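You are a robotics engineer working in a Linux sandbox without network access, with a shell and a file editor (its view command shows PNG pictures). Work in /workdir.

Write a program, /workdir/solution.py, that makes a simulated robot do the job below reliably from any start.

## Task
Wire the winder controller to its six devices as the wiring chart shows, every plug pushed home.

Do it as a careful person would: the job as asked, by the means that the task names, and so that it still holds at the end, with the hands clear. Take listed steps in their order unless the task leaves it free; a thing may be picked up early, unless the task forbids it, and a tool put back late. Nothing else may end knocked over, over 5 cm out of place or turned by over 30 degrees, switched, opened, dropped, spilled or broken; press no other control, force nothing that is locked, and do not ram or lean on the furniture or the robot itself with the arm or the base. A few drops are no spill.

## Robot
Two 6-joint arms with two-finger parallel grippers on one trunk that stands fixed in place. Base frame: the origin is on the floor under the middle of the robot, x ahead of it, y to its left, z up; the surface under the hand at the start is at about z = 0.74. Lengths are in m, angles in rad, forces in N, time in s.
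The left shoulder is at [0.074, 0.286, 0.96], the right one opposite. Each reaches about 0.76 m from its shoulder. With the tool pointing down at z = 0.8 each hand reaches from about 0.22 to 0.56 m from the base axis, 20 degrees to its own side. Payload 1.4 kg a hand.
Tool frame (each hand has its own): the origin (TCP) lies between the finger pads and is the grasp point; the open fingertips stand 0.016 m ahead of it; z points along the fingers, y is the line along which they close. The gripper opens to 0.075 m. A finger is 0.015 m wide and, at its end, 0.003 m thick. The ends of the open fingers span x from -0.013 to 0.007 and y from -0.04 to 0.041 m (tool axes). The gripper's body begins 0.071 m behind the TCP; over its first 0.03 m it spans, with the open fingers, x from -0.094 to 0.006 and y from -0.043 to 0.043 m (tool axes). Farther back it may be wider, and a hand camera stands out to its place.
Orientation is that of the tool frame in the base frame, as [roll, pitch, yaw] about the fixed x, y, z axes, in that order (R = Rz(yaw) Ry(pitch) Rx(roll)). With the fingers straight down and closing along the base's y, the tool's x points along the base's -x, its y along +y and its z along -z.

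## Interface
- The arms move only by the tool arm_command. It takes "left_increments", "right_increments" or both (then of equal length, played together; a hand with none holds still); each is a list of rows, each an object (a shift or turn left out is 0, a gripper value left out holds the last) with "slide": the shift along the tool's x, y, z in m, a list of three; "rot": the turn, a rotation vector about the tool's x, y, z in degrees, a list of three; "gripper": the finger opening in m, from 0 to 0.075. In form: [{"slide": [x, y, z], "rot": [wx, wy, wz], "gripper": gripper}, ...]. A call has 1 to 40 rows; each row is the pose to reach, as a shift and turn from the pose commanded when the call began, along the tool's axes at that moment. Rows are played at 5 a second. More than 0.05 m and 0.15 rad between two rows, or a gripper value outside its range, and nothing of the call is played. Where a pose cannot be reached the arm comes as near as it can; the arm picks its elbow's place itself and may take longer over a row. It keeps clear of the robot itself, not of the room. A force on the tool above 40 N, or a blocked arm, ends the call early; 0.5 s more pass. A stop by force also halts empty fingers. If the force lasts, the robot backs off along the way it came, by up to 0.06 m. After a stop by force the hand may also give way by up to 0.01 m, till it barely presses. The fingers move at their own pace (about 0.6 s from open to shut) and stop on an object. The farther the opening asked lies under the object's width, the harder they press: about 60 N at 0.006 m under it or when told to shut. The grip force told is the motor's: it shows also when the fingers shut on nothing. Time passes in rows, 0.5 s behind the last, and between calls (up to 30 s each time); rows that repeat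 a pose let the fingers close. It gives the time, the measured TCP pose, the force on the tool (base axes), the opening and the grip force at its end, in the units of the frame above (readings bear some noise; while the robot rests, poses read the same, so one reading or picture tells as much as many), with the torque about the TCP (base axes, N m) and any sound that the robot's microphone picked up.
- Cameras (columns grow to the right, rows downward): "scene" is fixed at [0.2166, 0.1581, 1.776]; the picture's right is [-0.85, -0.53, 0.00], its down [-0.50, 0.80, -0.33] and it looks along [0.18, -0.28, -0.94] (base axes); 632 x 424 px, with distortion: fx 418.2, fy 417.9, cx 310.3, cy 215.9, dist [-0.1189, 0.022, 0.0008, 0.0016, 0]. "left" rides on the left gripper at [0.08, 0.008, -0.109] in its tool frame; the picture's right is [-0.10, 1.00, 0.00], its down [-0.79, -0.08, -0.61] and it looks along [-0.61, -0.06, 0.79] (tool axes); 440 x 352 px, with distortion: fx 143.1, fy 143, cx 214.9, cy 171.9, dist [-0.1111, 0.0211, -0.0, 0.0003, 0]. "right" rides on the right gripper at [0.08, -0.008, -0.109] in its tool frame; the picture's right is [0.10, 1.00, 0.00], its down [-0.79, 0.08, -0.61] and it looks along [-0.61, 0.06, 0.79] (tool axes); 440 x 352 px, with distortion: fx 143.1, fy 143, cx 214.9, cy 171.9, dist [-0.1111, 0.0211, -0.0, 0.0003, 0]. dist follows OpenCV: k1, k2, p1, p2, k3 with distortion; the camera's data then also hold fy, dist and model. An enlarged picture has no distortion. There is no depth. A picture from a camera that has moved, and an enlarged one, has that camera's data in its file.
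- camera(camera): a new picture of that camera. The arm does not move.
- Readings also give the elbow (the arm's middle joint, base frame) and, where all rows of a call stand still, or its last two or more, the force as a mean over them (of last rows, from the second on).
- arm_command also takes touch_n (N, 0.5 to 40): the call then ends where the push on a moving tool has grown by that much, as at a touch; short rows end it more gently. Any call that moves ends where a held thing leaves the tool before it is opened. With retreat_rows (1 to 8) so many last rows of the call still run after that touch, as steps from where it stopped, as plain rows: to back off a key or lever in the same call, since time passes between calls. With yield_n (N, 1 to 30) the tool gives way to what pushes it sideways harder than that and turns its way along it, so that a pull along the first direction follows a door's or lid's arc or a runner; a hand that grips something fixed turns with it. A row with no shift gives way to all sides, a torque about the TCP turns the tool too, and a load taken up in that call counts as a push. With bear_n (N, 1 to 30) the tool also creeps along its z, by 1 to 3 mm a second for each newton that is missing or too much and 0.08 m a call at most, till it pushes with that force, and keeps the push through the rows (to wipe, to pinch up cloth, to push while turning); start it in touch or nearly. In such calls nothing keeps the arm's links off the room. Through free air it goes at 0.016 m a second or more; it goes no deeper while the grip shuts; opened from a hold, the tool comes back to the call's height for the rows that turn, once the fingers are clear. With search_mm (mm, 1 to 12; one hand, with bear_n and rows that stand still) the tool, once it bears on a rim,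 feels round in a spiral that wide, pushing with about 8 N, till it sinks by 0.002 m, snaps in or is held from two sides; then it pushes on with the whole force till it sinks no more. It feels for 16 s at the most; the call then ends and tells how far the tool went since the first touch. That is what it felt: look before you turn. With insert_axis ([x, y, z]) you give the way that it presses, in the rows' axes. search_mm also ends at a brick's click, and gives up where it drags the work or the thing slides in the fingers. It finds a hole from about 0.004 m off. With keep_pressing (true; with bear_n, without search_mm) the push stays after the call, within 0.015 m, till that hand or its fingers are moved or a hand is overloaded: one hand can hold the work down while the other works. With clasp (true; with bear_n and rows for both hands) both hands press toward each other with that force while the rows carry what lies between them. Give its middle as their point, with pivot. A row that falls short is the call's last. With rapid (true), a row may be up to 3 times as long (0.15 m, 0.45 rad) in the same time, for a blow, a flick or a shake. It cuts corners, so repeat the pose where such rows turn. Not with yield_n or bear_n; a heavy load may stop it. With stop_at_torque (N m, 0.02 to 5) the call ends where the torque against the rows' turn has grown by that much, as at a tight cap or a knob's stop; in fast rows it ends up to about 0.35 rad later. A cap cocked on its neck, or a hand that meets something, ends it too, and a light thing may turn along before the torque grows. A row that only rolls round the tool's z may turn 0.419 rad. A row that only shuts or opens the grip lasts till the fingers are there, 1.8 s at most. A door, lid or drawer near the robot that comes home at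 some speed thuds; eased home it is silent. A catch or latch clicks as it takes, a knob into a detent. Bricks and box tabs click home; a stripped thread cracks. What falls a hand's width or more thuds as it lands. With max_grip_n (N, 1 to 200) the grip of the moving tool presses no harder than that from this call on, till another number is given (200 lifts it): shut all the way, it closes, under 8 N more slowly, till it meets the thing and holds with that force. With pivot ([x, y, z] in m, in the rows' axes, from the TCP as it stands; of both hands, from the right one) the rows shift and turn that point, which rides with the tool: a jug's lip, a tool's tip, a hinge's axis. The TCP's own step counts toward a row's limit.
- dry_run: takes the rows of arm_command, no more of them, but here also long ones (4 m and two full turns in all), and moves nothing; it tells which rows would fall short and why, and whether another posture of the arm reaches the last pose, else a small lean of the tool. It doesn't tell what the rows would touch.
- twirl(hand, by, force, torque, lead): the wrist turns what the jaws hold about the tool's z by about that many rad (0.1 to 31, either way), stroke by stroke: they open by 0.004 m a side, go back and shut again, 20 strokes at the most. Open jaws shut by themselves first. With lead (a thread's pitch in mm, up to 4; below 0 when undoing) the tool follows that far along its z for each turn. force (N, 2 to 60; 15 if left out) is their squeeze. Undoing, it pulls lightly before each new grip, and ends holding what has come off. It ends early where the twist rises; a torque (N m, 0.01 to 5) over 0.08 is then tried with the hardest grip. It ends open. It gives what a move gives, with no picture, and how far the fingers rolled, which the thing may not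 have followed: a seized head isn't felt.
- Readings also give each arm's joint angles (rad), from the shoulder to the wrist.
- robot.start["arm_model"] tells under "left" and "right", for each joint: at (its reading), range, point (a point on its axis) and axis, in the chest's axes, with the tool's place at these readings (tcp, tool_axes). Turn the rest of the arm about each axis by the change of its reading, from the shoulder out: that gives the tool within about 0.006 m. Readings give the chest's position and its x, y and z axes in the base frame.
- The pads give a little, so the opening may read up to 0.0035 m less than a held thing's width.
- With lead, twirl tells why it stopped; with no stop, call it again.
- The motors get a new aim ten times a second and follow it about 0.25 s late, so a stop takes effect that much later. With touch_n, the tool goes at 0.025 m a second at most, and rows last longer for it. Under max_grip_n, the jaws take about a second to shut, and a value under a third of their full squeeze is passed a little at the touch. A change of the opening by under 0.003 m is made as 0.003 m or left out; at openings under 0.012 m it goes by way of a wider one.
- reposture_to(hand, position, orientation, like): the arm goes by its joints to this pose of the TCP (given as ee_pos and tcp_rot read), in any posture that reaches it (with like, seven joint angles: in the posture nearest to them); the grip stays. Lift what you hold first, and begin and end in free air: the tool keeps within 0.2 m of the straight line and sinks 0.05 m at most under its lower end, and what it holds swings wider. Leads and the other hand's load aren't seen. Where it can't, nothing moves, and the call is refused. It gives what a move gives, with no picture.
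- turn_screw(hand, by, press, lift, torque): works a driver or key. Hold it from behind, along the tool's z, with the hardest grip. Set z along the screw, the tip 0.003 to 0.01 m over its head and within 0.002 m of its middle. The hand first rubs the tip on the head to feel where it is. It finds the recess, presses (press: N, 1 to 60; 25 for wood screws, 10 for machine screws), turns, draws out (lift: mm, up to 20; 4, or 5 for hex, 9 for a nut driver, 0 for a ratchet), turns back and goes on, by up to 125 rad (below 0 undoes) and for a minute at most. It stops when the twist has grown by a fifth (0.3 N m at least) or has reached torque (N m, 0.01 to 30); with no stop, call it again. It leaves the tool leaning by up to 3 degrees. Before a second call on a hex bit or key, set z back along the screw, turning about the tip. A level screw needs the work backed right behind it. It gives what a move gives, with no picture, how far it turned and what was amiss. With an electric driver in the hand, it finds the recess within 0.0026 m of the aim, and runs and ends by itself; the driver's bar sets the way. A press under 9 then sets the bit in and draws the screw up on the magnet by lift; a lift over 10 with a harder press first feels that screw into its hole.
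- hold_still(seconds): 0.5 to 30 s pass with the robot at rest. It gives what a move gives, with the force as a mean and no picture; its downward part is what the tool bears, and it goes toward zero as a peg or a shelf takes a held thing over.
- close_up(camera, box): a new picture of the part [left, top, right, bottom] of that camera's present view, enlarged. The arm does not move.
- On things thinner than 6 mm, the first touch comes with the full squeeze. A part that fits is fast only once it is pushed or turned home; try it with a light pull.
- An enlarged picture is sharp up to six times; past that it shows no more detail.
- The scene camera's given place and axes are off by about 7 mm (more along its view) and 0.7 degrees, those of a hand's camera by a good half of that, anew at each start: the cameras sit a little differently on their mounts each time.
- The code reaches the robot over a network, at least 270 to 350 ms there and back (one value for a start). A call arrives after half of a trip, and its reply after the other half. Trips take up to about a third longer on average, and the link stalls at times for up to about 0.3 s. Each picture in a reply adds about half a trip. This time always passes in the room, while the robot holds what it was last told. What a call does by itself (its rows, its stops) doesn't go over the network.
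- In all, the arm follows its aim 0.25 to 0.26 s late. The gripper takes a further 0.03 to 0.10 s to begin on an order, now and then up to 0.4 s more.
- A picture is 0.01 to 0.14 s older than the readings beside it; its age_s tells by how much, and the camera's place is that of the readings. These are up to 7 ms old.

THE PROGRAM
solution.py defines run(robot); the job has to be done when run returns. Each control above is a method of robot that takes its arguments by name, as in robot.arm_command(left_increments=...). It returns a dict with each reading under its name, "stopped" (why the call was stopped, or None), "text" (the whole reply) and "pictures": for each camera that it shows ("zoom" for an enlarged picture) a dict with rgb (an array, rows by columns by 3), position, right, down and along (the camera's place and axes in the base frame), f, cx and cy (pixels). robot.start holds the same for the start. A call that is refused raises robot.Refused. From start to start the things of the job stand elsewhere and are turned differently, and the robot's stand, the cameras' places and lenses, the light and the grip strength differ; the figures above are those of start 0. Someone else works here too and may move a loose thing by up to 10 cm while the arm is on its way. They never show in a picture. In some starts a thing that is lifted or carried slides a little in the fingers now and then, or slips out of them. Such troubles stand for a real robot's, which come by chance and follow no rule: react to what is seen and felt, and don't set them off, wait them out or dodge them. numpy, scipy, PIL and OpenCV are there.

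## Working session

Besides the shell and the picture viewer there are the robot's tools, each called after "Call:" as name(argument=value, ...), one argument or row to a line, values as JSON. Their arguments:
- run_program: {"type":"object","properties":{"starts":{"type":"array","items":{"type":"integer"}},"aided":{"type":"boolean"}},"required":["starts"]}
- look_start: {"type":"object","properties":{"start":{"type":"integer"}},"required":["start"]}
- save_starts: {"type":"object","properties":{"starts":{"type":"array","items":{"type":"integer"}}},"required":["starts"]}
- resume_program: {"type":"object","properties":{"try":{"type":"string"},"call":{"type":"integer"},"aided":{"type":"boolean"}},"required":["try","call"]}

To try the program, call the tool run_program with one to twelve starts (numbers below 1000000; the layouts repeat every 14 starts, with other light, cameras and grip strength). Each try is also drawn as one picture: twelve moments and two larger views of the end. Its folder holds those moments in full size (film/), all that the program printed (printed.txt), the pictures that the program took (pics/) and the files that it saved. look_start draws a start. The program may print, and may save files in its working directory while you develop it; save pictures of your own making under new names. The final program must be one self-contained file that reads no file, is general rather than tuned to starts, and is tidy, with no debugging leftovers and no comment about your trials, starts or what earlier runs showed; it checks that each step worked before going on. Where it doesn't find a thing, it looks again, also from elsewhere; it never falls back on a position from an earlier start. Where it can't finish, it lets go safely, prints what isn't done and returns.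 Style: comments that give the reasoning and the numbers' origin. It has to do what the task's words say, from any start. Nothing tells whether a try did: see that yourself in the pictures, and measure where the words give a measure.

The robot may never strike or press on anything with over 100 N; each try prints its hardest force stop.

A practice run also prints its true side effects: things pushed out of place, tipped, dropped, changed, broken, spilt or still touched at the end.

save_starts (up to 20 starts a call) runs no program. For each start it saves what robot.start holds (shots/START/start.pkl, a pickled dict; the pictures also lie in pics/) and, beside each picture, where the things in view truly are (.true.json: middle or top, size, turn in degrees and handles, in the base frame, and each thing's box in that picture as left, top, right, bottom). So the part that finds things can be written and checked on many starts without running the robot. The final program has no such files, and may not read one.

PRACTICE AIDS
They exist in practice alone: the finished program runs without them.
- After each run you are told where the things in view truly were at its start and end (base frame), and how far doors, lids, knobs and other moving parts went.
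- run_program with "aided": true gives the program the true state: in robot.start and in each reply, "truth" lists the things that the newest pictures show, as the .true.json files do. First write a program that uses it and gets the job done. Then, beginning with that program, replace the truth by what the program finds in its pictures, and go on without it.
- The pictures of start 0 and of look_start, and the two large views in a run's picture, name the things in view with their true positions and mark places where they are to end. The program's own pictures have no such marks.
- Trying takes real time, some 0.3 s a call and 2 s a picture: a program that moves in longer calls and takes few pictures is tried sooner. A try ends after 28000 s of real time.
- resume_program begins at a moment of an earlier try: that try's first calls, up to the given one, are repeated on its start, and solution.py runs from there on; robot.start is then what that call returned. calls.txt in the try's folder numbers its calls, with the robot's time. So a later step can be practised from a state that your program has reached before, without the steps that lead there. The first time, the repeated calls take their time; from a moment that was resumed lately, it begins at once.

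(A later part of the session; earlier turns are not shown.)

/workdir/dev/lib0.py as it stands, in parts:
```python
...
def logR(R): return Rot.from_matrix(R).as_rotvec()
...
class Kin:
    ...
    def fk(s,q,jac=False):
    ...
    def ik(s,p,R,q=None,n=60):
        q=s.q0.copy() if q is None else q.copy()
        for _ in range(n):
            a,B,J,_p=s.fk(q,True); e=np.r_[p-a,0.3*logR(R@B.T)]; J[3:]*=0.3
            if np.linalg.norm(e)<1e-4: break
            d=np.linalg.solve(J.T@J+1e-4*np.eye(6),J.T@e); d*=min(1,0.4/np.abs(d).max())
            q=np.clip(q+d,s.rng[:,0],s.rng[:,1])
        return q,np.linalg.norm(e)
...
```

Call:
run_program(
  starts=[0,8],
)

```text
start 0: the program ran to its end; ended at 103 s after 83 calls; force stops 0; side effects: none; picture: runs/006_start0/film.png
truly, at the start (base frame, m): orange lead middle [0.342, -0.021, 0.743]; orange plug middle [0.319, 0.212, 0.748], turned 5.0 degrees; orange plug middle [0.364, -0.254, 0.748], turned -174.0 degrees; purple lead middle [0.52, -0.221, 0.743]; purple plug middle [0.467, 0.007, 0.748], turned 13.0 degrees; purple plug middle [0.573, -0.448, 0.748], turned -167.0 degrees; yellow lead middle [0.425, -0.181, 0.743]; yellow plug middle [0.401, 0.052, 0.748], turned 6.0 degrees; yellow plug middle [0.448, -0.413, 0.748], turned -175.0 degrees; red lead middle [0.302, -0.123, 0.743]; red plug middle [0.311, 0.111, 0.748], turned -2.0 degrees; red plug middle [0.292, -0.357, 0.748], turned 178.0 degrees; blue lead middle [0.527, -0.051, 0.743]; blue plug middle [0.537, 0.183, 0.748], turned -3.0 degrees; blue plug middle [0.516, -0.284, 0.749], turned 175.0 degrees; white lead middle [0.416, -0.035, 0.744]
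truly, at the end (base frame, m): orange lead middle [0.342, -0.021, 0.743]; orange plug middle [0.319, 0.212, 0.748], turned 5.0 degrees; orange plug middle [0.364, -0.254, 0.748], turned -174.0 degrees; purple lead middle [0.52, -0.221, 0.743]; purple plug middle [0.467, 0.007, 0.748], turned 13.0 degrees; purple plug middle [0.573, -0.448, 0.748], turned -167.0 degrees; yellow lead middle [0.425, -0.181, 0.743]; yellow plug middle [0.401, 0.052, 0.748], turned 6.0 degrees; yellow plug middle [0.448, -0.413, 0.748], turned -175.0 degrees; red lead middle [0.302, -0.123, 0.743]; red plug middle [0.311, 0.111, 0.748], turned -2.0 degrees; red plug middle [0.292, -0.357, 0.748], turned 178.0 degrees; blue lead middle [0.527, -0.051, 0.743]; blue plug middle [0.537, 0.183, 0.748], turned -3.0 degrees; blue plug middle [0.516, -0.284, 0.749], turned 175.0 degrees; white lead middle [0.416, -0.035, 0.744]
-0.6   0.46 -0.11] F [ 4.1  0.7 -1.2] w 0.0149 None real 3.0
right t 79.4 n 1 cmd [ 0.3489 -0.3018  0.8304] err [ 0.5142 -0.0904 -1.5477] rerr [-0.46  0.6  -0.19] F [ 3.   1.5 -1.6] w 0.0149 None real 3.0
right t 80.5 n 1 cmd [ 0.349  -0.3016  0.8304] err [ 0.2656 -0.4328 -1.4848] rerr [-0.33  0.54 -0.32] F [ 2.2  1.2 -1.1] w 0.0149 None real 2.5
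right t 81.5 n 1 cmd [ 0.3492 -0.3013  0.8303] err [ 0.0168 -0.2758 -1.4222] rerr [-0.21  0.49 -0.22] F [1.6 0.9 0.2] w 0.0149 None real 2.9
right t 82.8 n 1 cmd [ 0.3493 -0.3011  0.8303] err [-0.1322 -0.5193 -1.3601] rerr [-0.08  0.43 -0.23] F [2.9 0.1 1. ] w 0.0149 None real 2.5
right t 83.8 n 1 cmd [ 0.3495 -0.3008  0.8302] err [-0.5814  0.4366 -1.3983] rerr [-0.02  0.38 -0.13] F [ 2.8 -0.9 -0.4] w 0.0149 None real 1.8
right t 84.9 n 1 cmd [ 0.351  -0.2984  0.8296] err [-1.984   0.0638  0.3987] rerr [0.33 0.11 0.14] F [-4.8 -1.9  0.4] w 0.0149 None real 1.9
right t 86.0 n 1 cmd [ 0.3511 -0.2981  0.8295] err [-1.8353  0.1132  0.4563] rerr [ 0.57 -0.05  0.29] F [-2.4 -0.8  0. ] w 0.0149 None real 2.6
right t 87.1 n 1 cmd [ 0.3513 -0.2979  0.8295] err [-1.8869 -0.038   0.5135] rerr [ 0.7  -0.1   0.27] F [-2.3 -0.6  0.5] w 0.0149 None real 1.9
right t 88.1 n 1 cmd [ 0.3514 -0.2976  0.8294] err [-1.1386 -0.1898  1.0704] rerr [ 0.83 -0.14  0.19] F [-1.7 -1.5  0.1] w 0.0149 None real 2.4
right t 89.2 n 1 cmd [ 0.3516 -0.2974  0.8294] err [-1.3906  0.4578  0.4269] rerr [ 0.73 -0.19  0.35] F [-3.1 -1.2  1. ] w 0.0149 None real 2.6
right t 90.3 n 1 cmd [ 0.3517 -0.2971  0.8293] err [-1.3428  1.1048  0.683 ] rerr [ 0.57 -0.04  0.23] F [-3.3 -1.7  0.4] w 0.0149 None real 3.2
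right t 91.4 n 1 cmd [ 0.3519 -0.2969  0.8293] err [-1.2952  0.8511  0.8387] rerr [ 0.7  -0.19  0.14] F [-3.2 -0.5  0.6] w 0.0149 None real 2.8
right t 92.5 n 1 cmd [ 0.3489 -0.3018  0.8304] err [ 0.9142  0.9096 -1.6477] rerr [-0.57  0.6   0.33] F [ 1.9  0.6 -0.7] w 0.0149 None real 2.9
right t 93.7 n 1 cmd [ 0.3519 -0.2969  0.8293] err [-0.4952 -0.4489  1.0387] rerr [ 0.47 -0.45  0.1 ] F [-3.9 -1.7  0.2] w 0.0149 None real 2.1
right t 94.8 n 1 cmd [ 0.3489 -0.3018  0.8304] err [ 1.1142  0.8096 -2.4477] rerr [-0.23  0.65  0.31] F [ 1.7  1.9 -0.5] w 0.0149 None real 2.2
right t 95.9 n 1 cmd [ 0.3489 -0.3018  0.8304] err [ 0.8142  0.3096 -2.4477] rerr [-0.34  0.65  0.19] F [ 2.3  1.6 -0.3] w 0.0149 None real 2.6
right t 96.9 n 1 cmd [ 0.3489 -0.3018  0.8304] err [ 0.8142  0.3096 -2.4477] rerr [-0.34  0.65  0.19] F [ 3.1  1.7 -1.6] w 0.0149 None real 2.4

start 8: the program ran to its end; ended at 105 s after 83 calls; force stops 0; side effects: none; picture: runs/006_start8/film.png
truly, at the start (base frame, m): orange lead middle [0.343, -0.047, 0.743]; orange plug middle [0.35, 0.187, 0.748], turned -2.0 degrees; orange plug middle [0.336, -0.281, 0.748], turned 178.0 degrees; purple lead middle [0.446, -0.176, 0.743]; purple plug middle [0.454, 0.058, 0.748], turned -2.0 degrees; purple plug middle [0.438, -0.409, 0.748], turned 178.0 degrees; yellow lead middle [0.387, -0.173, 0.743]; yellow plug middle [0.401, 0.06, 0.748], turned -4.0 degrees; yellow plug middle [0.372, -0.407, 0.748], turned 176.0 degrees; red lead middle [0.291, -0.045, 0.743]; red plug middle [0.287, 0.189, 0.748], turned 1.0 degrees; red plug middle [0.294, -0.279, 0.748], turned -179.0 degrees; blue lead middle [0.56, -0.127, 0.743]; blue plug middle [0.554, 0.107, 0.748], turned 5.0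 degrees; blue plug middle [0.545, -0.36, 0.748], turned 175.0 degrees; white lead middle [0.542, -0.032, 0.743]
truly, at the end (base frame, m): orange lead middle [0.343, -0.047, 0.743]; orange plug middle [0.35, 0.187, 0.748], turned -2.0 degrees; orange plug middle [0.336, -0.281, 0.748], turned 178.0 degrees; purple lead middle [0.446, -0.176, 0.743]; purple plug middle [0.454, 0.058, 0.748], turned -2.0 degrees; purple plug middle [0.438, -0.409, 0.748], turned 178.0 degrees; yellow lead middle [0.387, -0.173, 0.743]; yellow plug middle [0.401, 0.06, 0.748], turned -4.0 degrees; yellow plug middle [0.372, -0.407, 0.748], turned 176.0 degrees; red lead middle [0.291, -0.045, 0.743]; red plug middle [0.287, 0.189, 0.748], turned 1.0 degrees; red plug middle [0.294, -0.279, 0.748], turned -179.0 degrees; blue lead middle [0.56, -0.127, 0.743]; blue plug middle [0.554, 0.107, 0.748], turned 5.0 degrees; blue plug middle [0.545, -0.36, 0.748], turned 175.0 degrees; white lead middle [0.542, -0.032, 0.743]
.0035 -1.2915] rerr [-0.84  0.72  0.28] F [ 3.2  1.7 -0.5] w 0.015 None real 2.2
right t 80.8 n 1 cmd [ 0.3489 -0.3018  0.8304] err [-0.274   0.9106 -0.9473] rerr [-0.34  0.6   0.33] F [-1.  -1.1 -0.6] w 0.015 None real 2.0
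right t 81.9 n 1 cmd [ 0.349  -0.3016  0.8304] err [-0.4231  0.3682 -0.8847] rerr [-0.22  0.55  0.2 ] F [ 1.1  0.9 -0.1] w 0.015 None real 3.9
right t 83.1 n 1 cmd [ 0.3492 -0.3013  0.8303] err [-0.5723  0.1252 -0.8224] rerr [-0.09  0.49  0.18] F [ 1.3  0.7 -0.5] w 0.015 None real 3.4
right t 84.2 n 1 cmd [ 0.3493 -0.3011  0.8303] err [-0.7217 -0.1183 -0.7606] rerr [0.03 0.43 0.17] F [ 2.2  0.5 -0.6] w 0.015 None real 3.1
right t 85.2 n 1 cmd [ 0.3495 -0.3008  0.8302] err [-1.0713  0.4376 -0.6991] rerr [0.04 0.38 0.27] F [ 0.7 -0.4 -1.2] w 0.015 None real 1.9
right t 86.4 n 1 cmd [ 0.351  -0.2984  0.8296] err [-1.6781  0.4647  0.7953] rerr [ 0.56 -0.15  0.1 ] F [-3.9 -1.4  0.7] w 0.015 None real 2.2
right t 87.5 n 1 cmd [ 0.3511 -0.2981  0.8295] err [-1.9298  0.3142  0.3527] rerr [ 0.68 -0.2   0.08] F [-2.4 -1.4  0.2] w 0.015 None real 2.7
right t 88.6 n 1 cmd [ 0.3513 -0.2979  0.8295] err [-1.7818  0.963   0.5097] rerr [ 0.81 -0.25  0.06] F [-3.4 -1.2  0. ] w 0.015 None real 1.8
right t 89.7 n 1 cmd [ 0.3514 -0.2976  0.8294] err [-1.734   1.1112  0.2663] rerr [0.42 0.06 0.15] F [-3.3 -2.4  0. ] w 0.015 None real 1.9
right t 90.8 n 1 cmd [ 0.3516 -0.2974  0.8294] err [-1.6864  0.9587  0.2225] rerr [0.55 0.01 0.02] F [-3.3 -2.   0. ] w 0.015 None real 2.7
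right t 91.9 n 1 cmd [ 0.3517 -0.2971  0.8293] err [-1.739   0.7057  0.2783] rerr [ 0.68 -0.04 -0.  ] F [-2.9 -0.9 -0.3] w 0.015 None real 2.3
right t 93.0 n 1 cmd [ 0.3519 -0.2969  0.8293] err [-0.8918  1.352   0.5338] rerr [ 0.81 -0.19  0.03] F [-4.  -1.4  0.2] w 0.015 None real 3.4
right t 94.1 n 1 cmd [ 0.3489 -0.3018  0.8304] err [ 0.626   2.0106 -1.9473] rerr [-0.46  0.38  0.25] F [ 5.6  3.1 -1.4] w 0.015 None real 2.8
right t 95.3 n 1 cmd [ 0.3519 -0.2969  0.8293] err [-0.8918  1.052   0.2338] rerr [ 0.58 -0.29  0.31] F [-4.  -2.5 -1. ] w 0.015 None real 3.7
right t 96.5 n 1 cmd [ 0.3489 -0.3018  0.8304] err [-0.174   1.4106 -1.3473] rerr [-0.34  0.38  0.2 ] F [ 4.2  2.4 -0.5] w 0.015 None real 2.2
right t 97.5 n 1 cmd [ 0.3489 -0.3018  0.8304] err [-0.374   1.3106 -1.2473] rerr [-0.34  0.5   0.15] F [ 3.1  1.3 -1.2] w 0.015 None real 1.9
right t 98.7 n 1 cmd [ 0.3489 -0.3018  0.8304] err [-0.374   1.3106 -1.2473] rerr [-0.34  0.5   0.15] F [ 2.   1.2 -0.3] w 0.015 None real 2.9
```

```bash
cd /workdir; head -3 runs/006_start0/printed.txt | cut -c1-700; cat > dev/t6.py <<'E'
import sys; sys.path.insert(0,'dev')
from rings0 import *
a=[]
for run in ('006_start0','006_start8'):
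  D=pickle.load(open(f'runs/{run}/id.pkl','rb')); K=Kin(pickle.load(open(f'runs/{run}/start.pkl','rb')),'right')
  out=[]
  for i,(q,qr,p,R,F,T) in enumerate(D):
    qm,_=K.ik(p,R,qr); 
    for _ in range(2):
        a_,B,J,_p=K.fk(qm,True); qm=qm+np.linalg.solve(J,np.r_[p-a_,logR(R@B.T)])
    if i%39==0:q0=q
    out.append('%4.0f|'%((q-q0)[0]*1000)+' '.join('%5.1f'%v for v in (qm-q0)*1000*[1,1,-1,1,1,1]))
  a+=[out[:39],out[39:]]
for r in zip(*a): print('   '.join(r[:3]))
E
python3 dev/t6.py
```

```text
left t 2.5 n 9 cmd [0.25 0.45 1.  ] err [-2.9 -1.3 -0.2] rerr [0.18 0.46 0.23] F [-3.3 -4.2 -2.9] w 0.0751 None real 7.5
{'stopped': None, 'text': 'every row is in reach', 'every row is in reach': '', 'pictures': {}}
{'stopped': None, 'text': 'right hand would fall short: row 1 (row 1: joint 4 at its end (1 is at the shoulder); short by 0.853 m and 0.0 rad; no clear posture reaches the last pose from here)', 'right hand would fall short': 'row 1 (row 1: joint 4 at its end (1 is at the shoulder); short by 0.853 m and 0.0 rad; no clear posture reaches the last pose from here)', 'pictures': {}}
   0| -6.0 -12.4   4.7   3.3  -7.1  -7.4      0|  9.5  13.8  15.1   5.9   8.2  -3.2      0|  2.8 -11.3  10.4  11.6  -4.6  11.2
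   5| -0.5  -6.5   3.6   2.9  -3.8   1.3      5|  9.3  13.2  13.3   4.6   8.2  -3.4      5|  4.3  -7.6   9.7   9.1  -5.5  11.2
  10|  5.1  -4.5   1.8   3.5   2.2   2.6     10| 11.6  15.6  15.5   7.8   7.9  -1.7     10|  6.3  -3.5   9.2   9.3   1.2  10.5
  15| 13.1   6.3   7.8  12.9  13.1  10.6     15| 14.1  15.3  14.9   7.2   9.9   7.7     15| 11.8   2.6   9.3   9.1   7.5  11.2
  20| 16.5   6.5   8.2  13.8  14.7  13.8     20| 17.1  16.8  16.4  13.4  14.2  10.3     20| 13.9  10.0  10.4  12.8   7.9  11.5
  25| 20.5   6.7   5.9  10.2  17.3  15.3     25| 23.0  17.1  17.8  18.3  18.7  21.9     25| 23.8  13.0  11.1  12.8  18.7  20.6
  30| 28.8  21.2  26.8  28.9  28.1  25.9     30| 25.2  22.2  25.7  24.7  20.3  25.5     30| 25.3  14.9  10.5  12.5  18.7  22.3
  35| 33.4  20.9  25.8  27.1  30.5  28.9     35| 31.8  28.1  34.2  36.9  26.1  31.2     35| 29.6  26.5  27.5  30.3  19.2  28.6
  40| 36.4  23.6  26.1  27.2  31.1  32.1     40| 36.2  30.9  36.0  38.7  27.7  32.8     40| 35.0  26.4  26.8  29.5  28.7  35.1
  45| 43.5  35.6  38.4  40.0  41.7  39.2     45| 41.7  36.8  38.8  41.7  36.9  39.7     45| 36.9  28.4  26.9  29.8  28.7  37.3
  40| 40.6  35.2  38.7  40.0  40.4  38.3     40| 43.3  37.6  39.8  42.8  36.8  41.5     40| 36.6  28.3  27.3  30.2  28.6  37.0
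  35| 39.1  34.9  39.1  40.4  39.7  36.9     35| 39.2  36.6  39.0  40.9  37.1  37.0     35| 34.8  29.5  29.6  30.9  27.8  35.3
  30| 34.3  34.3  36.7  33.2  32.4  36.0     30| 33.3  36.3  39.1  34.9  31.0  28.8     30| 31.6  29.4  29.3  30.4  26.9  35.2
  25| 30.3  34.8  36.9  33.0  32.4  36.0     25| 31.4  34.9  38.2  34.9  31.1  27.8     25| 29.5  28.4  29.7  31.7  26.9  33.4
  20| 27.5  34.5  24.4  24.0  30.1  29.7     20| 26.3  34.8  34.6  32.9  28.0  23.8     20| 24.5  26.8  23.7  23.4  23.1  23.6
  15| 22.4  32.9  24.1  24.3  27.9  25.0     15| 18.8  27.4  20.0  21.7  22.4  20.6     15| 21.5  28.2  25.9  25.1  20.2  19.4
  10| 15.4  28.8  22.7  22.6  15.2  17.9     10| 14.1  22.2  18.3  14.0  13.7  15.7     10| 19.6  25.9  19.2  17.7  23.5  20.6
   5|  9.0  20.5  11.1   8.3   9.7   8.3      5| 12.4  19.8  16.6  16.4  15.5  15.0      5|  8.4  25.2  16.2  14.8   8.7  11.5
   0|  6.7  17.7   8.9   6.1   8.4   7.5     -0|  6.6  14.3  10.7  10.8   7.1   9.2      0|  5.4  22.7  16.0  15.7   5.5   8.6
  -5|  1.1  14.7   9.3   8.5   5.8   2.4     -5| -3.0  11.3   8.7   5.3  -1.2   0.4     -5|  0.1  12.1   5.3   4.5  -0.5   1.9
 -10| -1.9   7.1  -3.2  -2.2   2.1  -3.1    -10| -3.0   3.1  -1.1  -0.9  -0.7   0.3    -10| -4.1  10.3   5.3   5.5  -2.4  -1.9
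 -15| -9.0   0.4  -6.7  -7.3  -5.1 -10.9    -15|-11.4   1.0  -2.7  -4.3  -8.3  -7.2    -15| -9.7  -0.8 -11.2 -10.6 -10.8  -8.1
 -13| -8.4   2.1  -8.0 -10.1  -4.8 -10.3    -13|-11.8   1.0  -2.7  -3.6  -8.4  -5.4    -13|-10.5  -0.4 -10.1 -10.1 -11.2  -8.8
 -11| -7.0   2.4  -8.1 -10.5  -5.0 -10.8    -11|-10.3   0.5  -3.3  -4.0  -8.4  -6.0    -11| -9.0  -1.1 -11.7 -10.6 -10.5  -7.5
  -9| -6.3   3.3  -5.7  -6.4  -3.5  -9.7     -9|-10.3   0.5  -3.3  -4.0  -8.4  -6.0     -9| -8.4  -1.4 -11.6 -10.6 -11.1  -8.7
  -7| -4.9   1.2  -8.9 -10.2  -5.0 -10.8     -7| -5.5   0.4  -4.1  -3.3  -7.5  -2.9     -7| -8.0  -1.3 -10.5  -9.5 -10.9  -8.4
  13| 13.0   3.8   7.6  10.4  12.2   7.0     13| 10.7   5.2   5.5  11.9   7.4   7.2     13|  9.5   0.6  -0.7   2.4   5.1   8.5
  15| 13.6   5.9   9.7  12.8  12.7   6.3     15| 10.6   3.9   4.1   8.4   5.8   3.8     15|  9.6   0.9  -0.8   1.8   4.7   7.7
  17| 13.6   6.7  13.6  18.0  12.4  11.0     17| 10.9   4.3   4.6   8.7   5.8   4.2     17| 13.6   2.8   2.2   3.7   6.6  11.3
  19| 17.1  10.5  13.1  15.0  12.8  12.6     19| 10.8   6.4   9.8  12.2   5.7   5.2     19| 14.7  12.3  15.2  18.0   9.0  17.2
  21| 18.1  10.7  14.5  16.7  14.1  15.3     21| 16.3   8.6   8.8  10.6   9.6   8.2     21| 15.3  13.0  16.3  18.5   9.2  17.8
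  23| 18.3  11.8  14.9  17.7  12.6  14.1     23| 21.8  14.1  16.0  20.2  13.6  16.6     23| 20.2  12.2  15.1  17.1  12.2  21.8
  25| 19.7  16.0  17.7  16.5  13.2  15.3     25| 21.8  13.3  15.5  19.2  13.8  17.8     25| 20.1  12.3  15.5  17.0  11.2  19.7
 -15| -7.2   4.3  -5.0  -8.3  -7.9 -10.8    -15| -6.9   1.8  -2.4  -6.6  -6.1 -12.0    -15| -8.1   1.6  -4.7  -5.5 -10.8  -7.2
  25| 20.1  11.3  17.1  19.8  16.9  17.3     25| 19.7  11.9  14.1  14.7  18.4  16.7     25| 20.1  12.8  18.9  21.1  14.1  20.2
 -15| -6.9   5.6  -4.8  -9.4  -7.6  -5.1    -15|-10.8   3.7  -2.8 -10.3 -12.0 -16.1    -15| -6.6   4.8  -4.1  -6.7 -10.0 -11.9
 -15| -8.9   1.8  -8.3 -11.8  -9.3  -6.6    -15|-11.3   3.2  -3.8  -9.9 -10.1 -14.4    -15| -7.0   4.5  -5.5  -7.1  -8.3 -10.4
 -15| -8.9   1.8  -8.3 -11.8  -9.3  -6.6    -15|-11.3   3.2  -3.8  -9.9 -10.1 -14.4    -15| -7.4   3.9  -6.4  -7.5  -8.5 -10.7
 -15| -9.6   0.9  -9.2 -11.9  -9.6  -7.2    -15|-11.9   2.2  -4.6 -10.0 -10.1 -15.1    -15| -8.2   3.4  -6.3  -7.0  -8.9 -11.5
```

```bash
cd /workdir; mkdir -p src; cat > src/10_base.py <<'E'
import math

import cv2
import numpy as np
from scipy.ndimage import map_coordinates
from scipy.optimize import least_squares, linear_sum_assignment
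from scipy.spatial.transform import Rotation

rad = math.radians
UP = np.array([0.0, 0.0, 1.0])

# ---- Sizes of the parts (m), measured in enlarged pictures -------------------------------
BENCH_Z = 0.74
SOCKET_Z = 0.775                                   # all sockets are level, 35 mm over the bench
RING_RADIUS = {"controller": 0.013, "left": 0.0175, "right": 0.0175}   # printed round each socket
ROW_COUNT = {"controller": 6, "left": 3, "right": 3}
# A plug along its axis, from its middle: cone, coloured barrel, nut, pin.
TAIL, BARREL_REAR, BARREL_FRONT, NUT_FRONT, PIN_TIP = -0.028, -0.018, 0.008, 0.016, 0.028
CONE_RADII, BARREL_RADIUS, NUT_RADIUS, PIN_RADIUS = (0.0035, 0.006), 0.008, 0.0087, 0.0049
LYING_Z = BENCH_Z + 0.0083                         # axis of a plug that lies on its nut's flat


class Trouble(Exception):
    """A step did not work; the message says which."""


# ---- Geometry ----------------------------------------------------------------------------
def unit(v):
    v = np.asarray(v, float)
    return v / np.linalg.norm(v, axis=-1, keepdims=True)


def turn(vector):
    return cv2.Rodrigues(np.asarray(vector, float))[0]


def turn_vector(matrix):
    return Rotation.from_matrix(matrix).as_rotvec()


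def wrap(angle):
    return (angle + math.pi) % (2 * math.pi) - math.pi


def level(heading):
    return np.array([math.cos(heading), math.sin(heading), 0.0])


def heading_of(v):
    return math.atan2(v[1], v[0])


def angle_about(axis, a, b):
    """The turn about the axis that brings a in line with b."""
    return math.atan2(np.linalg.det([axis, a, b]), a @ b - (a @ axis) * (b @ axis))


def pose(rotation, position):
    t = np.eye(4)
    t[:3, :3], t[:3, 3] = rotation, position
    return t


def inverse(t):
    return pose(t[:3, :3].T, -t[:3, :3].T @ t[:3, 3])


def carry(t, points):
    return np.asarray(points) @ t[:3, :3].T + t[:3, 3]


def shifted(t, shift):
    return pose(t[:3, :3], t[:3, 3] + shift)


def between(a, b, share):
    rotation = turn(share * turn_vector(b[:3, :3] @ a[:3, :3].T)) @ a[:3, :3]
    return pose(rotation, a[:3, 3] + share * (b[:3, 3] - a[:3, 3]))


def gap(a, b):
    """Distance and angle between two poses."""
    return np.linalg.norm(a[:3, 3] - b[:3, 3]), np.linalg.norm(turn_vector(a[:3, :3] @ b[:3, :3].T))


def tool_axes(heading, tilt, roll=0.0):
    """Fingers down and tilted forward along the heading, the camera behind; rolled about the heading."""
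    ahead = level(heading)
    x = -math.cos(tilt) * ahead - math.sin(tilt) * UP
    z = math.sin(tilt) * ahead - math.cos(tilt) * UP
    return turn(roll * ahead) @ np.column_stack([x, np.cross(z, x), z])


class Chain:
    """An arm's kinematics: a base turn, three parallel pitch joints and two wrist joints that cross."""
    JOINTS = [0, 1, 3, 4, 5, 6]                    # the third of the seven readings is a dummy

    def __init__(self, start, side):
        model = start["arm_model"][side]
        chest = pose(np.array(start["chest axes"]).T, start["chest position"])
        self.zero, self.limits, point, axis = (np.array(model[key])[self.JOINTS]
                                               for key in ("at", "range", "point", "axis"))
        self.point, self.axis = carry(chest, point), unit(axis @ chest[:3, :3].T)
        self.tool = chest @ pose(Rotation.from_matrix(np.array(model["tool_axes"]).T).as_matrix(), model["tcp"])
        self.wrist = self.point[4] + self.axis[4] * ((self.point[5] - self.point[4]) @ self.axis[4])
        self.wrist_in_tool = carry(inverse(self.tool), self.wrist)

    def forward(self, joints):
        t = np.eye(4)
        for axis, point, angle in zip(self.axis, self.point, joints - self.zero):
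            rotation = turn(axis * angle)
            t = t @ pose(rotation, point - rotation @ point)
        return t @ self.tool

    def solve(self, tool):
        """Joint angles for a tool pose, and how far (rad) the tightest is from its limit; below 0: no reach."""
        axis, point, pitch = self.axis, self.point, self.axis[1]
        wrist = carry(tool, self.wrist_in_tool)
        base = angle_about(axis[0], self.wrist - point[0], wrist - point[0])
        undo = turn(-base * axis[0])
        rest = undo @ tool[:3, :3] @ self.tool[:3, :3].T
        # The wrist's swing alone takes the last axis out of the arm's plane.
        swing = (math.asin(np.clip(pitch @ rest @ axis[5], -1, 1)) - math.asin(pitch @ axis[5]))
        swing *= np.sign(np.linalg.det([pitch, axis[4], axis[5]]))
        swung = turn(swing * axis[4])
        total = angle_about(pitch, swung @ axis[5], rest @ axis[5])
        pitched = turn(total * pitch)
        spin = angle_about(axis[5], axis[4], (pitched @ swung).T @ rest @ axis[4])
        # Upper arm and forearm make a triangle with the line from the shoulder to the fourth joint.
        line = undo @ (wrist - point[0]) + point[0] - pitched @ (self.wrist - point[3]) - point[1]
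        upper, fore = point[2] - point[1], point[3] - point[2]
        cosine = (line @ line - upper @ upper - fore @ fore) / (2 * np.linalg.norm(upper) * np.linalg.norm(fore))
        bend = math.acos(np.clip(cosine, -1, 1))
        elbow = bend - angle_about(pitch, upper, fore)
        shoulder = angle_about(pitch, upper + turn(elbow * pitch) @ fore, line)
        joints = self.zero + [base, shoulder, elbow, wrap(total - shoulder - elbow), swing, spin]
        joints[5] = wrap(joints[5])
        room = min((joints - self.limits[:, 0]).min(), (self.limits[:, 1] - joints).min())
        # An elbow that is nearly straight cannot push along the arm, so it counts as a limit too.
        return joints, (min(room, bend - 0.25) if abs(cosine) < 1 else -1.0)


class View:
    """A picture, with the camera's pose (axes: right, down, along) in the base frame."""

    def __init__(self, picture):
        self.rgb = picture["rgb"].astype(np.float32)
        self.f = picture["f"]
        self.centre = np.array([picture["cx"], picture["cy"]])
        self.dist = np.array(picture.get("dist", np.zeros(5)), float)
        axes = np.column_stack([picture[key] for key in ("right", "down", "along")])
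        self.camera = pose(Rotation.from_matrix(axes).as_matrix(), picture["position"])

    @property
    def eye(self):
        return self.camera[:3, 3]

    def project(self, points):
        local = (np.asarray(points) - self.eye) @ self.camera[:3, :3]
        flat = local[..., :2] / np.maximum(local[..., 2:], 1e-3)
        square = (flat ** 2).sum(-1, keepdims=True)
        return self.centre + self.f * flat * (1 + self.dist[0] * square + self.dist[1] * square ** 2)

    def rays(self, pixels):
        """Lines of sight in the camera's own axes (for enlarged pictures, which have no distortion)."""
        flat = (np.asarray(pixels, float) - self.centre) / self.f
        return unit(np.concatenate([flat, np.ones_like(flat[..., :1])], -1))

    def on_level(self, pixels, height):
        rays = self.rays(pixels) @ self.camera[:3, :3].T
        return self.eye + rays * (height - self.eye[2]) / np.minimum(rays[..., 2:], -1e-3)

    def inside(self, pixels, margin=0):
        size = np.array(self.rgb.shape[1::-1])
        return ((pixels >= margin) & (pixels <= size - 1 - margin)).all(-1)

    def pixel_size(self, point):
        return np.linalg.norm(point - self.eye) / self.f


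def sample(image, pixels):
    """Bilinear values of a grey or colour image."""
    where = [pixels[..., 1], pixels[..., 0]]
    if image.ndim == 2:
        return map_coordinates(image, where, order=1, mode="nearest")
    return np.stack([sample(image[..., k], pixels) for k in range(image.shape[2])], -1)


E
cat > src/20_arm.py <<'E'
# ---- The arms ----------------------------------------------------------------------------
# How far (rad) friction lets each joint trail its command, from slow strokes to and fro.
JOINT_LAG = np.array([0.004, 0.013, 0.010, 0.008, 0.008, 0.008])
FINGER_APEX = np.array([0.002, 0.0, 0.016])        # the tip's corner that the hand camera sees, in the tool frame
APEX_SPREAD = 0.003                                # the two apexes are this much farther apart than the opening
FULL_OPEN = 0.075


class Arm:
    """One arm. Poses given to it and by it are true ones: the readings with the calibration applied."""

    def __init__(self, robot, side):
        self.robot, self.side = robot, side
        self.sign = 1 if side == "left" else -1
        self.chain = Chain(robot.start, side)
        self.note(robot.start)
        self.offsets = np.zeros(6)                 # true joint angles less the readings
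        self.mount_error = np.eye(4)               # true camera in the frame of the stated one
        self.lens = View(robot.start["pictures"][side])
        self.mount = inverse(self.reading) @ self.lens.camera
        self.command = self.reading.copy()         # rows count from the commanded pose, so it is tracked
        self.lag = np.zeros(6)
        self.parked = False

    def note(self, reply):
        side = self.side
        self.reply = reply
        self.reading = pose(Rotation.from_euler("xyz", reply[side + "_tcp_rot"]).as_matrix(), reply[side + "_ee_pos"])
        self.joints = np.array(reply[side + "_joint angles"])[Chain.JOINTS]
        self.force = np.array(reply[side + "_wrist_force"])
        self.width = reply[side + "_gripper_width"]

    def nudge(self, joints, change):
        """What a small change of the joint angles does to a pose in the base frame."""
        return self.chain.forward(joints + change) @ inverse(self.chain.forward(joints))

    @property
    def tool(self):
        return self.nudge(self.joints, self.offsets) @ self.reading

    @property
    def camera_in_tool(self):
        return self.mount @ self.mount_error

    def solve(self, tool):
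        """Joint readings for a true pose, and the room that the joints then have."""
        joints, room = self.chain.solve(tool)
        joints = joints - self.offsets
        limits = self.chain.limits
        return joints, min(room + 0.03, (joints - limits[:, 0]).min(), (limits[:, 1] - joints).min())

    def room(self, tool):
        return self.solve(tool)[1]

    def rows_to(self, commands, opening=None):
        back = inverse(self.command)
        rows = [{"slide": (back @ t)[:3, 3].tolist(), "rot": np.degrees(turn_vector((back @ t)[:3, :3])).tolist()}
                for t in commands]
        return rows if opening is None else [dict(row, gripper=opening) for row in rows]

    def play(self, commands, opening=None, **options):
        """Plays commanded poses, a row each; tells whether all of them were played."""
        self.parked = False
        for first in range(0, len(commands), 40):
            part = commands[first:first + 40]
            self.note(self.robot.arm_command(**{self.side + "_increments": self.rows_to(part, opening)}, **options))
            self.command = part[-1]
            if self.reply["stopped"] or "bear_n" in options:
                self.lag = np.zeros(6)
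                self.command = self.reading.copy()
                return not self.reply["stopped"]
        return True

    def follow(self, tools, opening=None, step=0.04, bias=None, by_joints=False, **options):
        """Goes through true poses, on straight lines or by the joints, leading each joint by its friction's lag."""
        chain, start = self.chain, self.tool
        joints, lag, commands = self.solve(start)[0], self.lag, []
        for goal in tools:
            first, last = joints, self.solve(goal)[0]
            distance, angle = gap(start, goal)
            count = max(1, math.ceil(max(distance / step, angle / 0.11)))
            for share in np.arange(1, count + 1) / count:
                aim = first + share * (last - first) if by_joints else self.solve(between(start, goal, share))[0]
                # A joint that is to move by 3 mrad or more must be led by the whole lag.
                lag = np.clip(lag + (aim - joints) * JOINT_LAG / 0.0015, -JOINT_LAG, JOINT_LAG)
                joints = aim
                command = chain.forward(np.clip(aim + lag, *chain.limits.T))
                commands.append(command if bias is None else shifted(command, bias))
            start = goal
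        self.lag = lag
        return self.play(self.within_limits(commands), opening, **options)

    def within_limits(self, commands):
        """Splits rows that would be longer than the 0.05 m and 0.15 rad allowed."""
        rows = [self.command]
        for command in commands:
            last = rows[-1]
            distance, angle = gap(last, command)
            count = max(1, math.ceil(max(distance / 0.049, angle / 0.147)))
            rows += [between(last, command, k / count) for k in range(1, count + 1)]
        return rows[1:]

    def resync(self, share=0.5):
        """In free air the command is the reading plus the lag; this keeps the tracked one from drifting."""
        self.command = between(self.command, self.nudge(self.joints, self.lag) @ self.reading, share)

    def grip(self, opening):
        self.play([self.command], opening)

    def look(self, point, zoom):
        """An enlarged picture round a point given in the base frame."""
        self.lens.camera = self.tool @ self.camera_in_tool
        size = np.array(self.lens.rgb.shape[1::-1], float)
        half = size / zoom / 2
        middle = np.clip(self.lens.project(point), half, size - half)
        reply = self.robot.close_up(camera=self.side, box=[float(v) for v in (*(middle - half), *(middle + half))])
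        view = View(reply["pictures"]["zoom"])
        view.arm, view.joints, view.stated, view.width = self, self.joints, view.camera, self.width
        self.place(view)
        return view

    def place(self, view):
        view.camera = self.nudge(view.joints, self.offsets) @ view.stated @ self.mount_error

    def viewpoint(self, point, heading, slant, distance):
        """A tool pose that has the point in the part of the picture that the fingers leave free.

        The camera looks at it along the heading, slanted from the vertical. The free part reaches from
        19 degrees behind the fingers' direction to 33 ahead of it. Other headings and slants are tried in turn.
        """
        options = [(abs(swing) + abs(more) + abs(ahead - 12) / 2, swing, more, ahead)
                   for swing in range(-60, 61, 15) for more in (-10, 0, 10, 20) for ahead in (2, 12, 20)]
        for _, swing, more, ahead in sorted(options):
            way, angle = heading + rad(swing), slant + rad(more)
            eye = point + distance * (math.cos(angle) * UP - math.sin(angle) * level(way))
            axes = tool_axes(way, angle - rad(ahead))
            tool = pose(axes, eye - axes @ self.mount[:3, 3])
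            if self.room(tool) > 0.1 and tool[2, 3] > BENCH_Z + 0.125:
                return tool
        return None


E
cat > src/30_rings.py <<'E'
# ---- Sockets -----------------------------------------------------------------------------
CIRCLE = np.linspace(0, 2 * math.pi, 48, endpoint=False)


def ellipse_points(ellipse, scale):
    """Points round an OpenCV ellipse; scale may be an array, which adds a first axis."""
    middle, (a, b), angle = ellipse
    spokes = np.column_stack([a / 2 * np.cos(CIRCLE), b / 2 * np.sin(CIRCLE)]) @ turn(rad(angle) * UP)[:2, :2].T
    return middle + np.multiply.outer(scale, spokes)


def ellipse_misfit(ellipse, points):
    middle, (a, b), angle = ellipse
    local = (points - middle) @ turn(rad(angle) * UP)[:2, :2]
    return np.abs(np.hypot(local[:, 0] * 2 / a, local[:, 1] * 2 / b) - 1)


def ring_kind(grey, ellipse):
    """+1 for a controller's ring, -1 for a device's, else 0.

    The controller's is dark from 0.70 of its radius outward, on a light panel and round a dark hole.
    A device's is light from 0.52 of its radius outward, on a darker face and round a dark middle.
    """
    hole, middle, inner, band, outer, rim, round_about = sample(
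        grey, ellipse_points(ellipse, np.array([0.3, 0.43, 0.58, 0.76, 0.85, 1.09, 1.17])))
    if (np.mean(round_about > 1.4 * outer + 5) > 0.9 and np.mean(inner > 1.2 * outer + 5) > 0.85
            and np.median(hole) < 0.8 * np.median(inner)):
        return 1
    if (np.mean(band > 1.1 * rim + 5) > 0.8 and np.mean(band > 1.2 * middle + 5) > 0.9
            and np.median(inner) > 0.75 * np.median(band) and np.median(band) > 60):
        return -1
    return 0


def circle_pose(rays):
    """Middle and the two possible normals of the unit circle on whose cone the rays lie."""
    mean = unit(rays.mean(0))
    across = unit(np.cross(mean, [0.0, 1.0, 0.0]))
    axes = np.array([across, np.cross(mean, across), mean])
    local = rays @ axes.T
    size = local[:, 0].std()
    x, y = local[:, 0] / local[:, 2] / size, local[:, 1] / local[:, 2] / size
    a, b, c, d, e, f = np.linalg.svd(np.column_stack([x * x, x * y, y * y, x, y, np.ones_like(x)]))[2][-1]
    cone = np.array([[a, b / 2, d / 2 * size], [b / 2, c, e / 2 * size], [d / 2 * size, e / 2 * size, f * size ** 2]])
    (low, mid, high), vectors = np.linalg.eigh(cone * np.sign(a))
    if not low < 0 < mid:
        return []
    along, wide = vectors[:, 0] * np.sign(vectors[2, 0]), vectors[:, 2]
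    g, h = math.sqrt((high - mid) / (high - low)), math.sqrt((mid - low) / (high - low))
    return [((s * g * low * wide + h * high * along) @ axes / math.sqrt(-high * low), (s * g * wide + h * along) @ axes)
            for s in (1, -1)]


def find_rings(view):
    """Whole socket rings in a picture: (row, middle, inward normal), the last two in the camera's axes."""
    # The blue channel parts the white rings from the yellow device too.
    grey = cv2.GaussianBlur(view.rgb @ np.float32([0.2, 0.2, 0.6]), (0, 0), 0.7)
    found = []
    for threshold in range(25, 215, 12):
        for contour in cv2.findContours((grey > threshold).astype(np.uint8), cv2.RETR_LIST, cv2.CHAIN_APPROX_NONE)[0]:
            if 28 < len(contour) < 1000:
                ellipse = cv2.fitEllipse(contour)
                short, long = sorted(ellipse[1])
                if short > max(9, 0.35 * long) and \
                        ellipse_misfit(ellipse, contour[:, 0]).max() * short / 2 < 1 + 0.02 * short:
                    found.append((ring_kind(grey, ellipse), ellipse))
    rings, taken = [], []
    # The light inside of a controller's ring looks like a device's ring, so the controller's come first.
    for kind, ellipse in sorted((item for item in found if item[0]), key=lambda item: -item[0]):
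        if any(math.dist(ellipse[0], other) < min(ellipse[1]) / 2 for other in taken):
            continue
        taken.append(ellipse[0])
        for _ in range(2):
            spokes = ellipse_points(ellipse, np.linspace(0.84, 1.16, 33))
            slope = kind * np.gradient(sample(grey, spokes), axis=0)
            weight = np.maximum(slope - 0.5 * slope.max(0), 0)[..., None] + 1e-9
            edge = (spokes * weight).sum(0) / weight.sum(0)
            keep = np.ones(len(edge), bool)
            for _ in range(3):
                ellipse = cv2.fitEllipse(edge[keep].astype(np.float32))
                misfit = ellipse_misfit(ellipse, edge)
                keep = misfit < max(3 * np.median(misfit), 0.005)
        poses = circle_pose(view.rays(edge[keep]))
        if not poses or not view.inside(edge, 2).all():
            continue
        # Sockets are level, which settles the normal; where it points tells the row.
        middle, normal = min(poses, key=lambda item: abs(view.camera[2, :3] @ item[1]))
        inward = view.camera[:3, :3] @ normal
        row = "controller" if inward[0] > 0.8 else "left" if inward[1] > 0.8 else "right" if inward[1] < -0.8 else None
        if row and (kind > 0) == (row == "controller") and abs(inward[2]) < 0.25:
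            middle = middle * RING_RADIUS[row]
            if abs(carry(view.camera, middle)[2] - SOCKET_Z) < 0.045:
                rings.append((row, middle, normal))
    return rings


E
cat > dev/build.sh <<'E'
#!/bin/sh
cd /workdir; cat src/*.py > dev/main.py
E
chmod +x dev/build.sh; dev/build.sh
cat > dev/rec.py <<'E'
import pickle,sys,time,zlib
class Rec:
    """Records every call and reply."""
    def __init__(s,robot,name='calls.pkl'):
        s._r=robot; s.start=robot.start; s.Refused=robot.Refused; s.n=0; s._f=open(name,'wb'); pickle.dump(('start',{},robot.start,0),s._f)
    def __getattr__(s,k):
        if k.startswith('__'): raise AttributeError(k)
        def f(**kw):
            t=time.time(); r=getattr(s._r,k)(**kw); s.n+=1
            pickle.dump((k,kw,r,time.time()-t),s._f); s._f.flush(); return r
        return f
def load(path):
    out=[]; f=open(path,'rb')
    while True:
        try: out.append(pickle.load(f))
        except Exception: return out
def quiet():
    sys.stdout=open('log.txt','w',buffering=1)
E
cat > dev/t7.py <<'E'
import sys,pickle,time; sys.path.insert(0,'dev')
from main import *
st=pickle.load(open('shots/0/start.pkl','rb'))
rng=np.random.default_rng(0)
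for side in ('left','right'):
    c=Chain(st,side); er=[]; t=time.time()
    for i in range(300):
        q=rng.uniform([-1,0,1,-1,0.6,-2],[1,1,2.6,1.4,2.5,2]); T=c.forward(q); q2,room=c.solve(T); er.append((np.abs(q2-q).max(),*gap(T,c.forward(q2))))
    print(side,np.percentile(er,[50,90,100],axis=0),(time.time()-t)/300)
class Fake: start=st
for side,pt,h,sl,d in [('right',(0.55,-0.08,0.775),0,62,0.3),('right',(0.4,-0.43,0.775),-90,55,0.3),('right',(0.4,0.27,0.775),90,60,0.4),('left',(0.55,-0.08,0.775),-20,62,0.32),('left',(0.4,0.27,0.775),90,48,0.3),('left',(0.4,-0.43,0.775),-90,62,0.45)]+[(s,(x,y,0.748),None,12,0.3) for s,y in (('left',0.15),('right',-0.1),('right',-0.35)) for x in (0.25,0.5)]:
    a=Arm(Fake,side); h=heading_of(np.array(pt)-a.chain.point[0]) if h is None else rad(h)
    T=a.viewpoint(np.array(pt),h,rad(sl),d); print(side,pt,None if T is None else (T[:3,3].round(2),np.degrees(heading_of(-T[:3,0])).round(),np.degrees(np.arcsin(-T[2,0])).round()))
E
python3 dev/t7.py
```

```text
left [[1.16628464e-04 3.08125530e-05 1.85075962e-09]
 [1.88347893e-04 5.46098463e-05 1.86226994e-09]
 [3.44653818e-04 6.70178373e-05 1.87237047e-09]] 0.0003282284736633301
right [[2.53228034e-04 7.13455911e-05 1.76710190e-09]
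 [4.46815288e-04 1.22603367e-04 3.21036787e-09]
 [8.01405087e-04 1.51944044e-04 4.09099849e-09]] 0.00032891670862833657
right (0.55, -0.08, 0.775) (array([ 0.42, -0.07,  0.91]), np.float64(-0.0), np.float64(50.0))
right (0.4, -0.43, 0.775) (array([ 0.41, -0.32,  0.92]), np.float64(-90.0), np.float64(43.0))
right (0.4, 0.27, 0.775) (array([0.39, 0.06, 0.96]), np.float64(90.0), np.float64(48.0))
left (0.55, -0.08, 0.775) (array([ 0.41, -0.04,  0.92]), np.float64(-20.0), np.float64(50.0))
left (0.4, 0.27, 0.775) (array([0.41, 0.2 , 0.93]), np.float64(90.0), np.float64(18.0))
left (0.4, -0.43, 0.775) (array([ 0.39, -0.17,  0.98]), np.float64(-90.0), np.float64(50.0))
left (0.25, 0.15, 0.748) (array([0.26, 0.13, 0.93]), np.float64(-38.0), np.float64(-0.0))
left (0.5, 0.15, 0.748) (array([0.48, 0.15, 0.93]), np.float64(-19.0), np.float64(10.0))
right (0.25, -0.1, 0.748) (array([ 0.26, -0.08,  0.93]), np.float64(46.0), np.float64(-0.0))
right (0.5, -0.1, 0.748) (array([ 0.48, -0.1 ,  0.93]), np.float64(24.0), np.float64(10.0))
right (0.25, -0.35, 0.748) (array([ 0.27, -0.35,  0.93]), np.float64(-15.0), np.float64(-0.0))
right (0.5, -0.35, 0.748) (array([ 0.49, -0.34,  0.93]), np.float64(-6.0), np.float64(10.0))
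```

```bash
cd /workdir; cat > solution.py <<'E'
import sys
sys.path.insert(0,'/workdir/dev')
from main import *
import rec,pickle
def run(robot):
    robot=rec.Rec(robot); rec.quiet(); V=[]; M=[]
    L,R=Arm(robot,'left'),Arm(robot,'right')
    def go(a,T):
        q0=a.joints; a.follow([T],by_joints=True,step=0.048); M.append((a.side,q0,a.joints,T,a.reading,a.lag)); a.resync()
    def keep(v,tag): a=v.arm; v.arm=a.side; v.tag=tag; v.tool=a.reading; v.rgb=v.rgb.astype(np.uint8); v.lag=a.lag; V.append(v)
    def see(a,pt,h,sl,d,tag,zoom=2):
        pt=np.array(pt); h=heading_of(pt-a.chain.point[0]) if h is None else rad(h)
        go(a,a.viewpoint(pt,h,rad(sl),d)); keep(a.look(pt,zoom),tag)
    def fingers(a): keep(a.look(carry(a.tool,FINGER_APEX),4),'fingers')
    park=lambda a: go(a,pose(tool_axes(a.sign*rad(30),0),[0.25,a.sign*0.46,1.0]))
    park(L)
    see(R,(0.40,-0.43,0.775),-90,52,0.3,'row'); fingers(R)
    see(R,(0.42,-0.43,0.775),-60,45,0.26,'row')
    see(R,(0.28,-0.33,0.748),None,12,0.3,'top'); fingers(R)
    see(R,(0.46,-0.33,0.748),None,12,0.3,'top')
    see(R,(0.55,-0.08,0.775),0,62,0.32,'row'); fingers(R)
    go(R,pose(tool_axes(rad(10),rad(62)),[0.46,-0.12,1.10])); keep(R.look(np.array([0.75,-0.08,0.93]),2),'chart')
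    see(R,(0.40,-0.05,0.748),None,12,0.3,'top')
    see(R,(0.40,0.27,0.775),90,60,0.4,'row')
    park(R)
    see(L,(0.40,-0.43,0.775),-90,62,0.45,'row',3)
    see(L,(0.55,-0.08,0.775),-20,62,0.34,'row'); fingers(L)
    see(L,(0.28,0.15,0.748),None,12,0.3,'top'); fingers(L)
    see(L,(0.46,0.15,0.748),None,12,0.3,'top')
    see(L,(0.40,0.27,0.775),55,50,0.3,'row'); fingers(L)
    see(L,(0.40,0.27,0.775),90,46,0.3,'row')
    pickle.dump((V,M,robot.start),open('survey.pkl','wb'))
E
```

```text
(no output)
```

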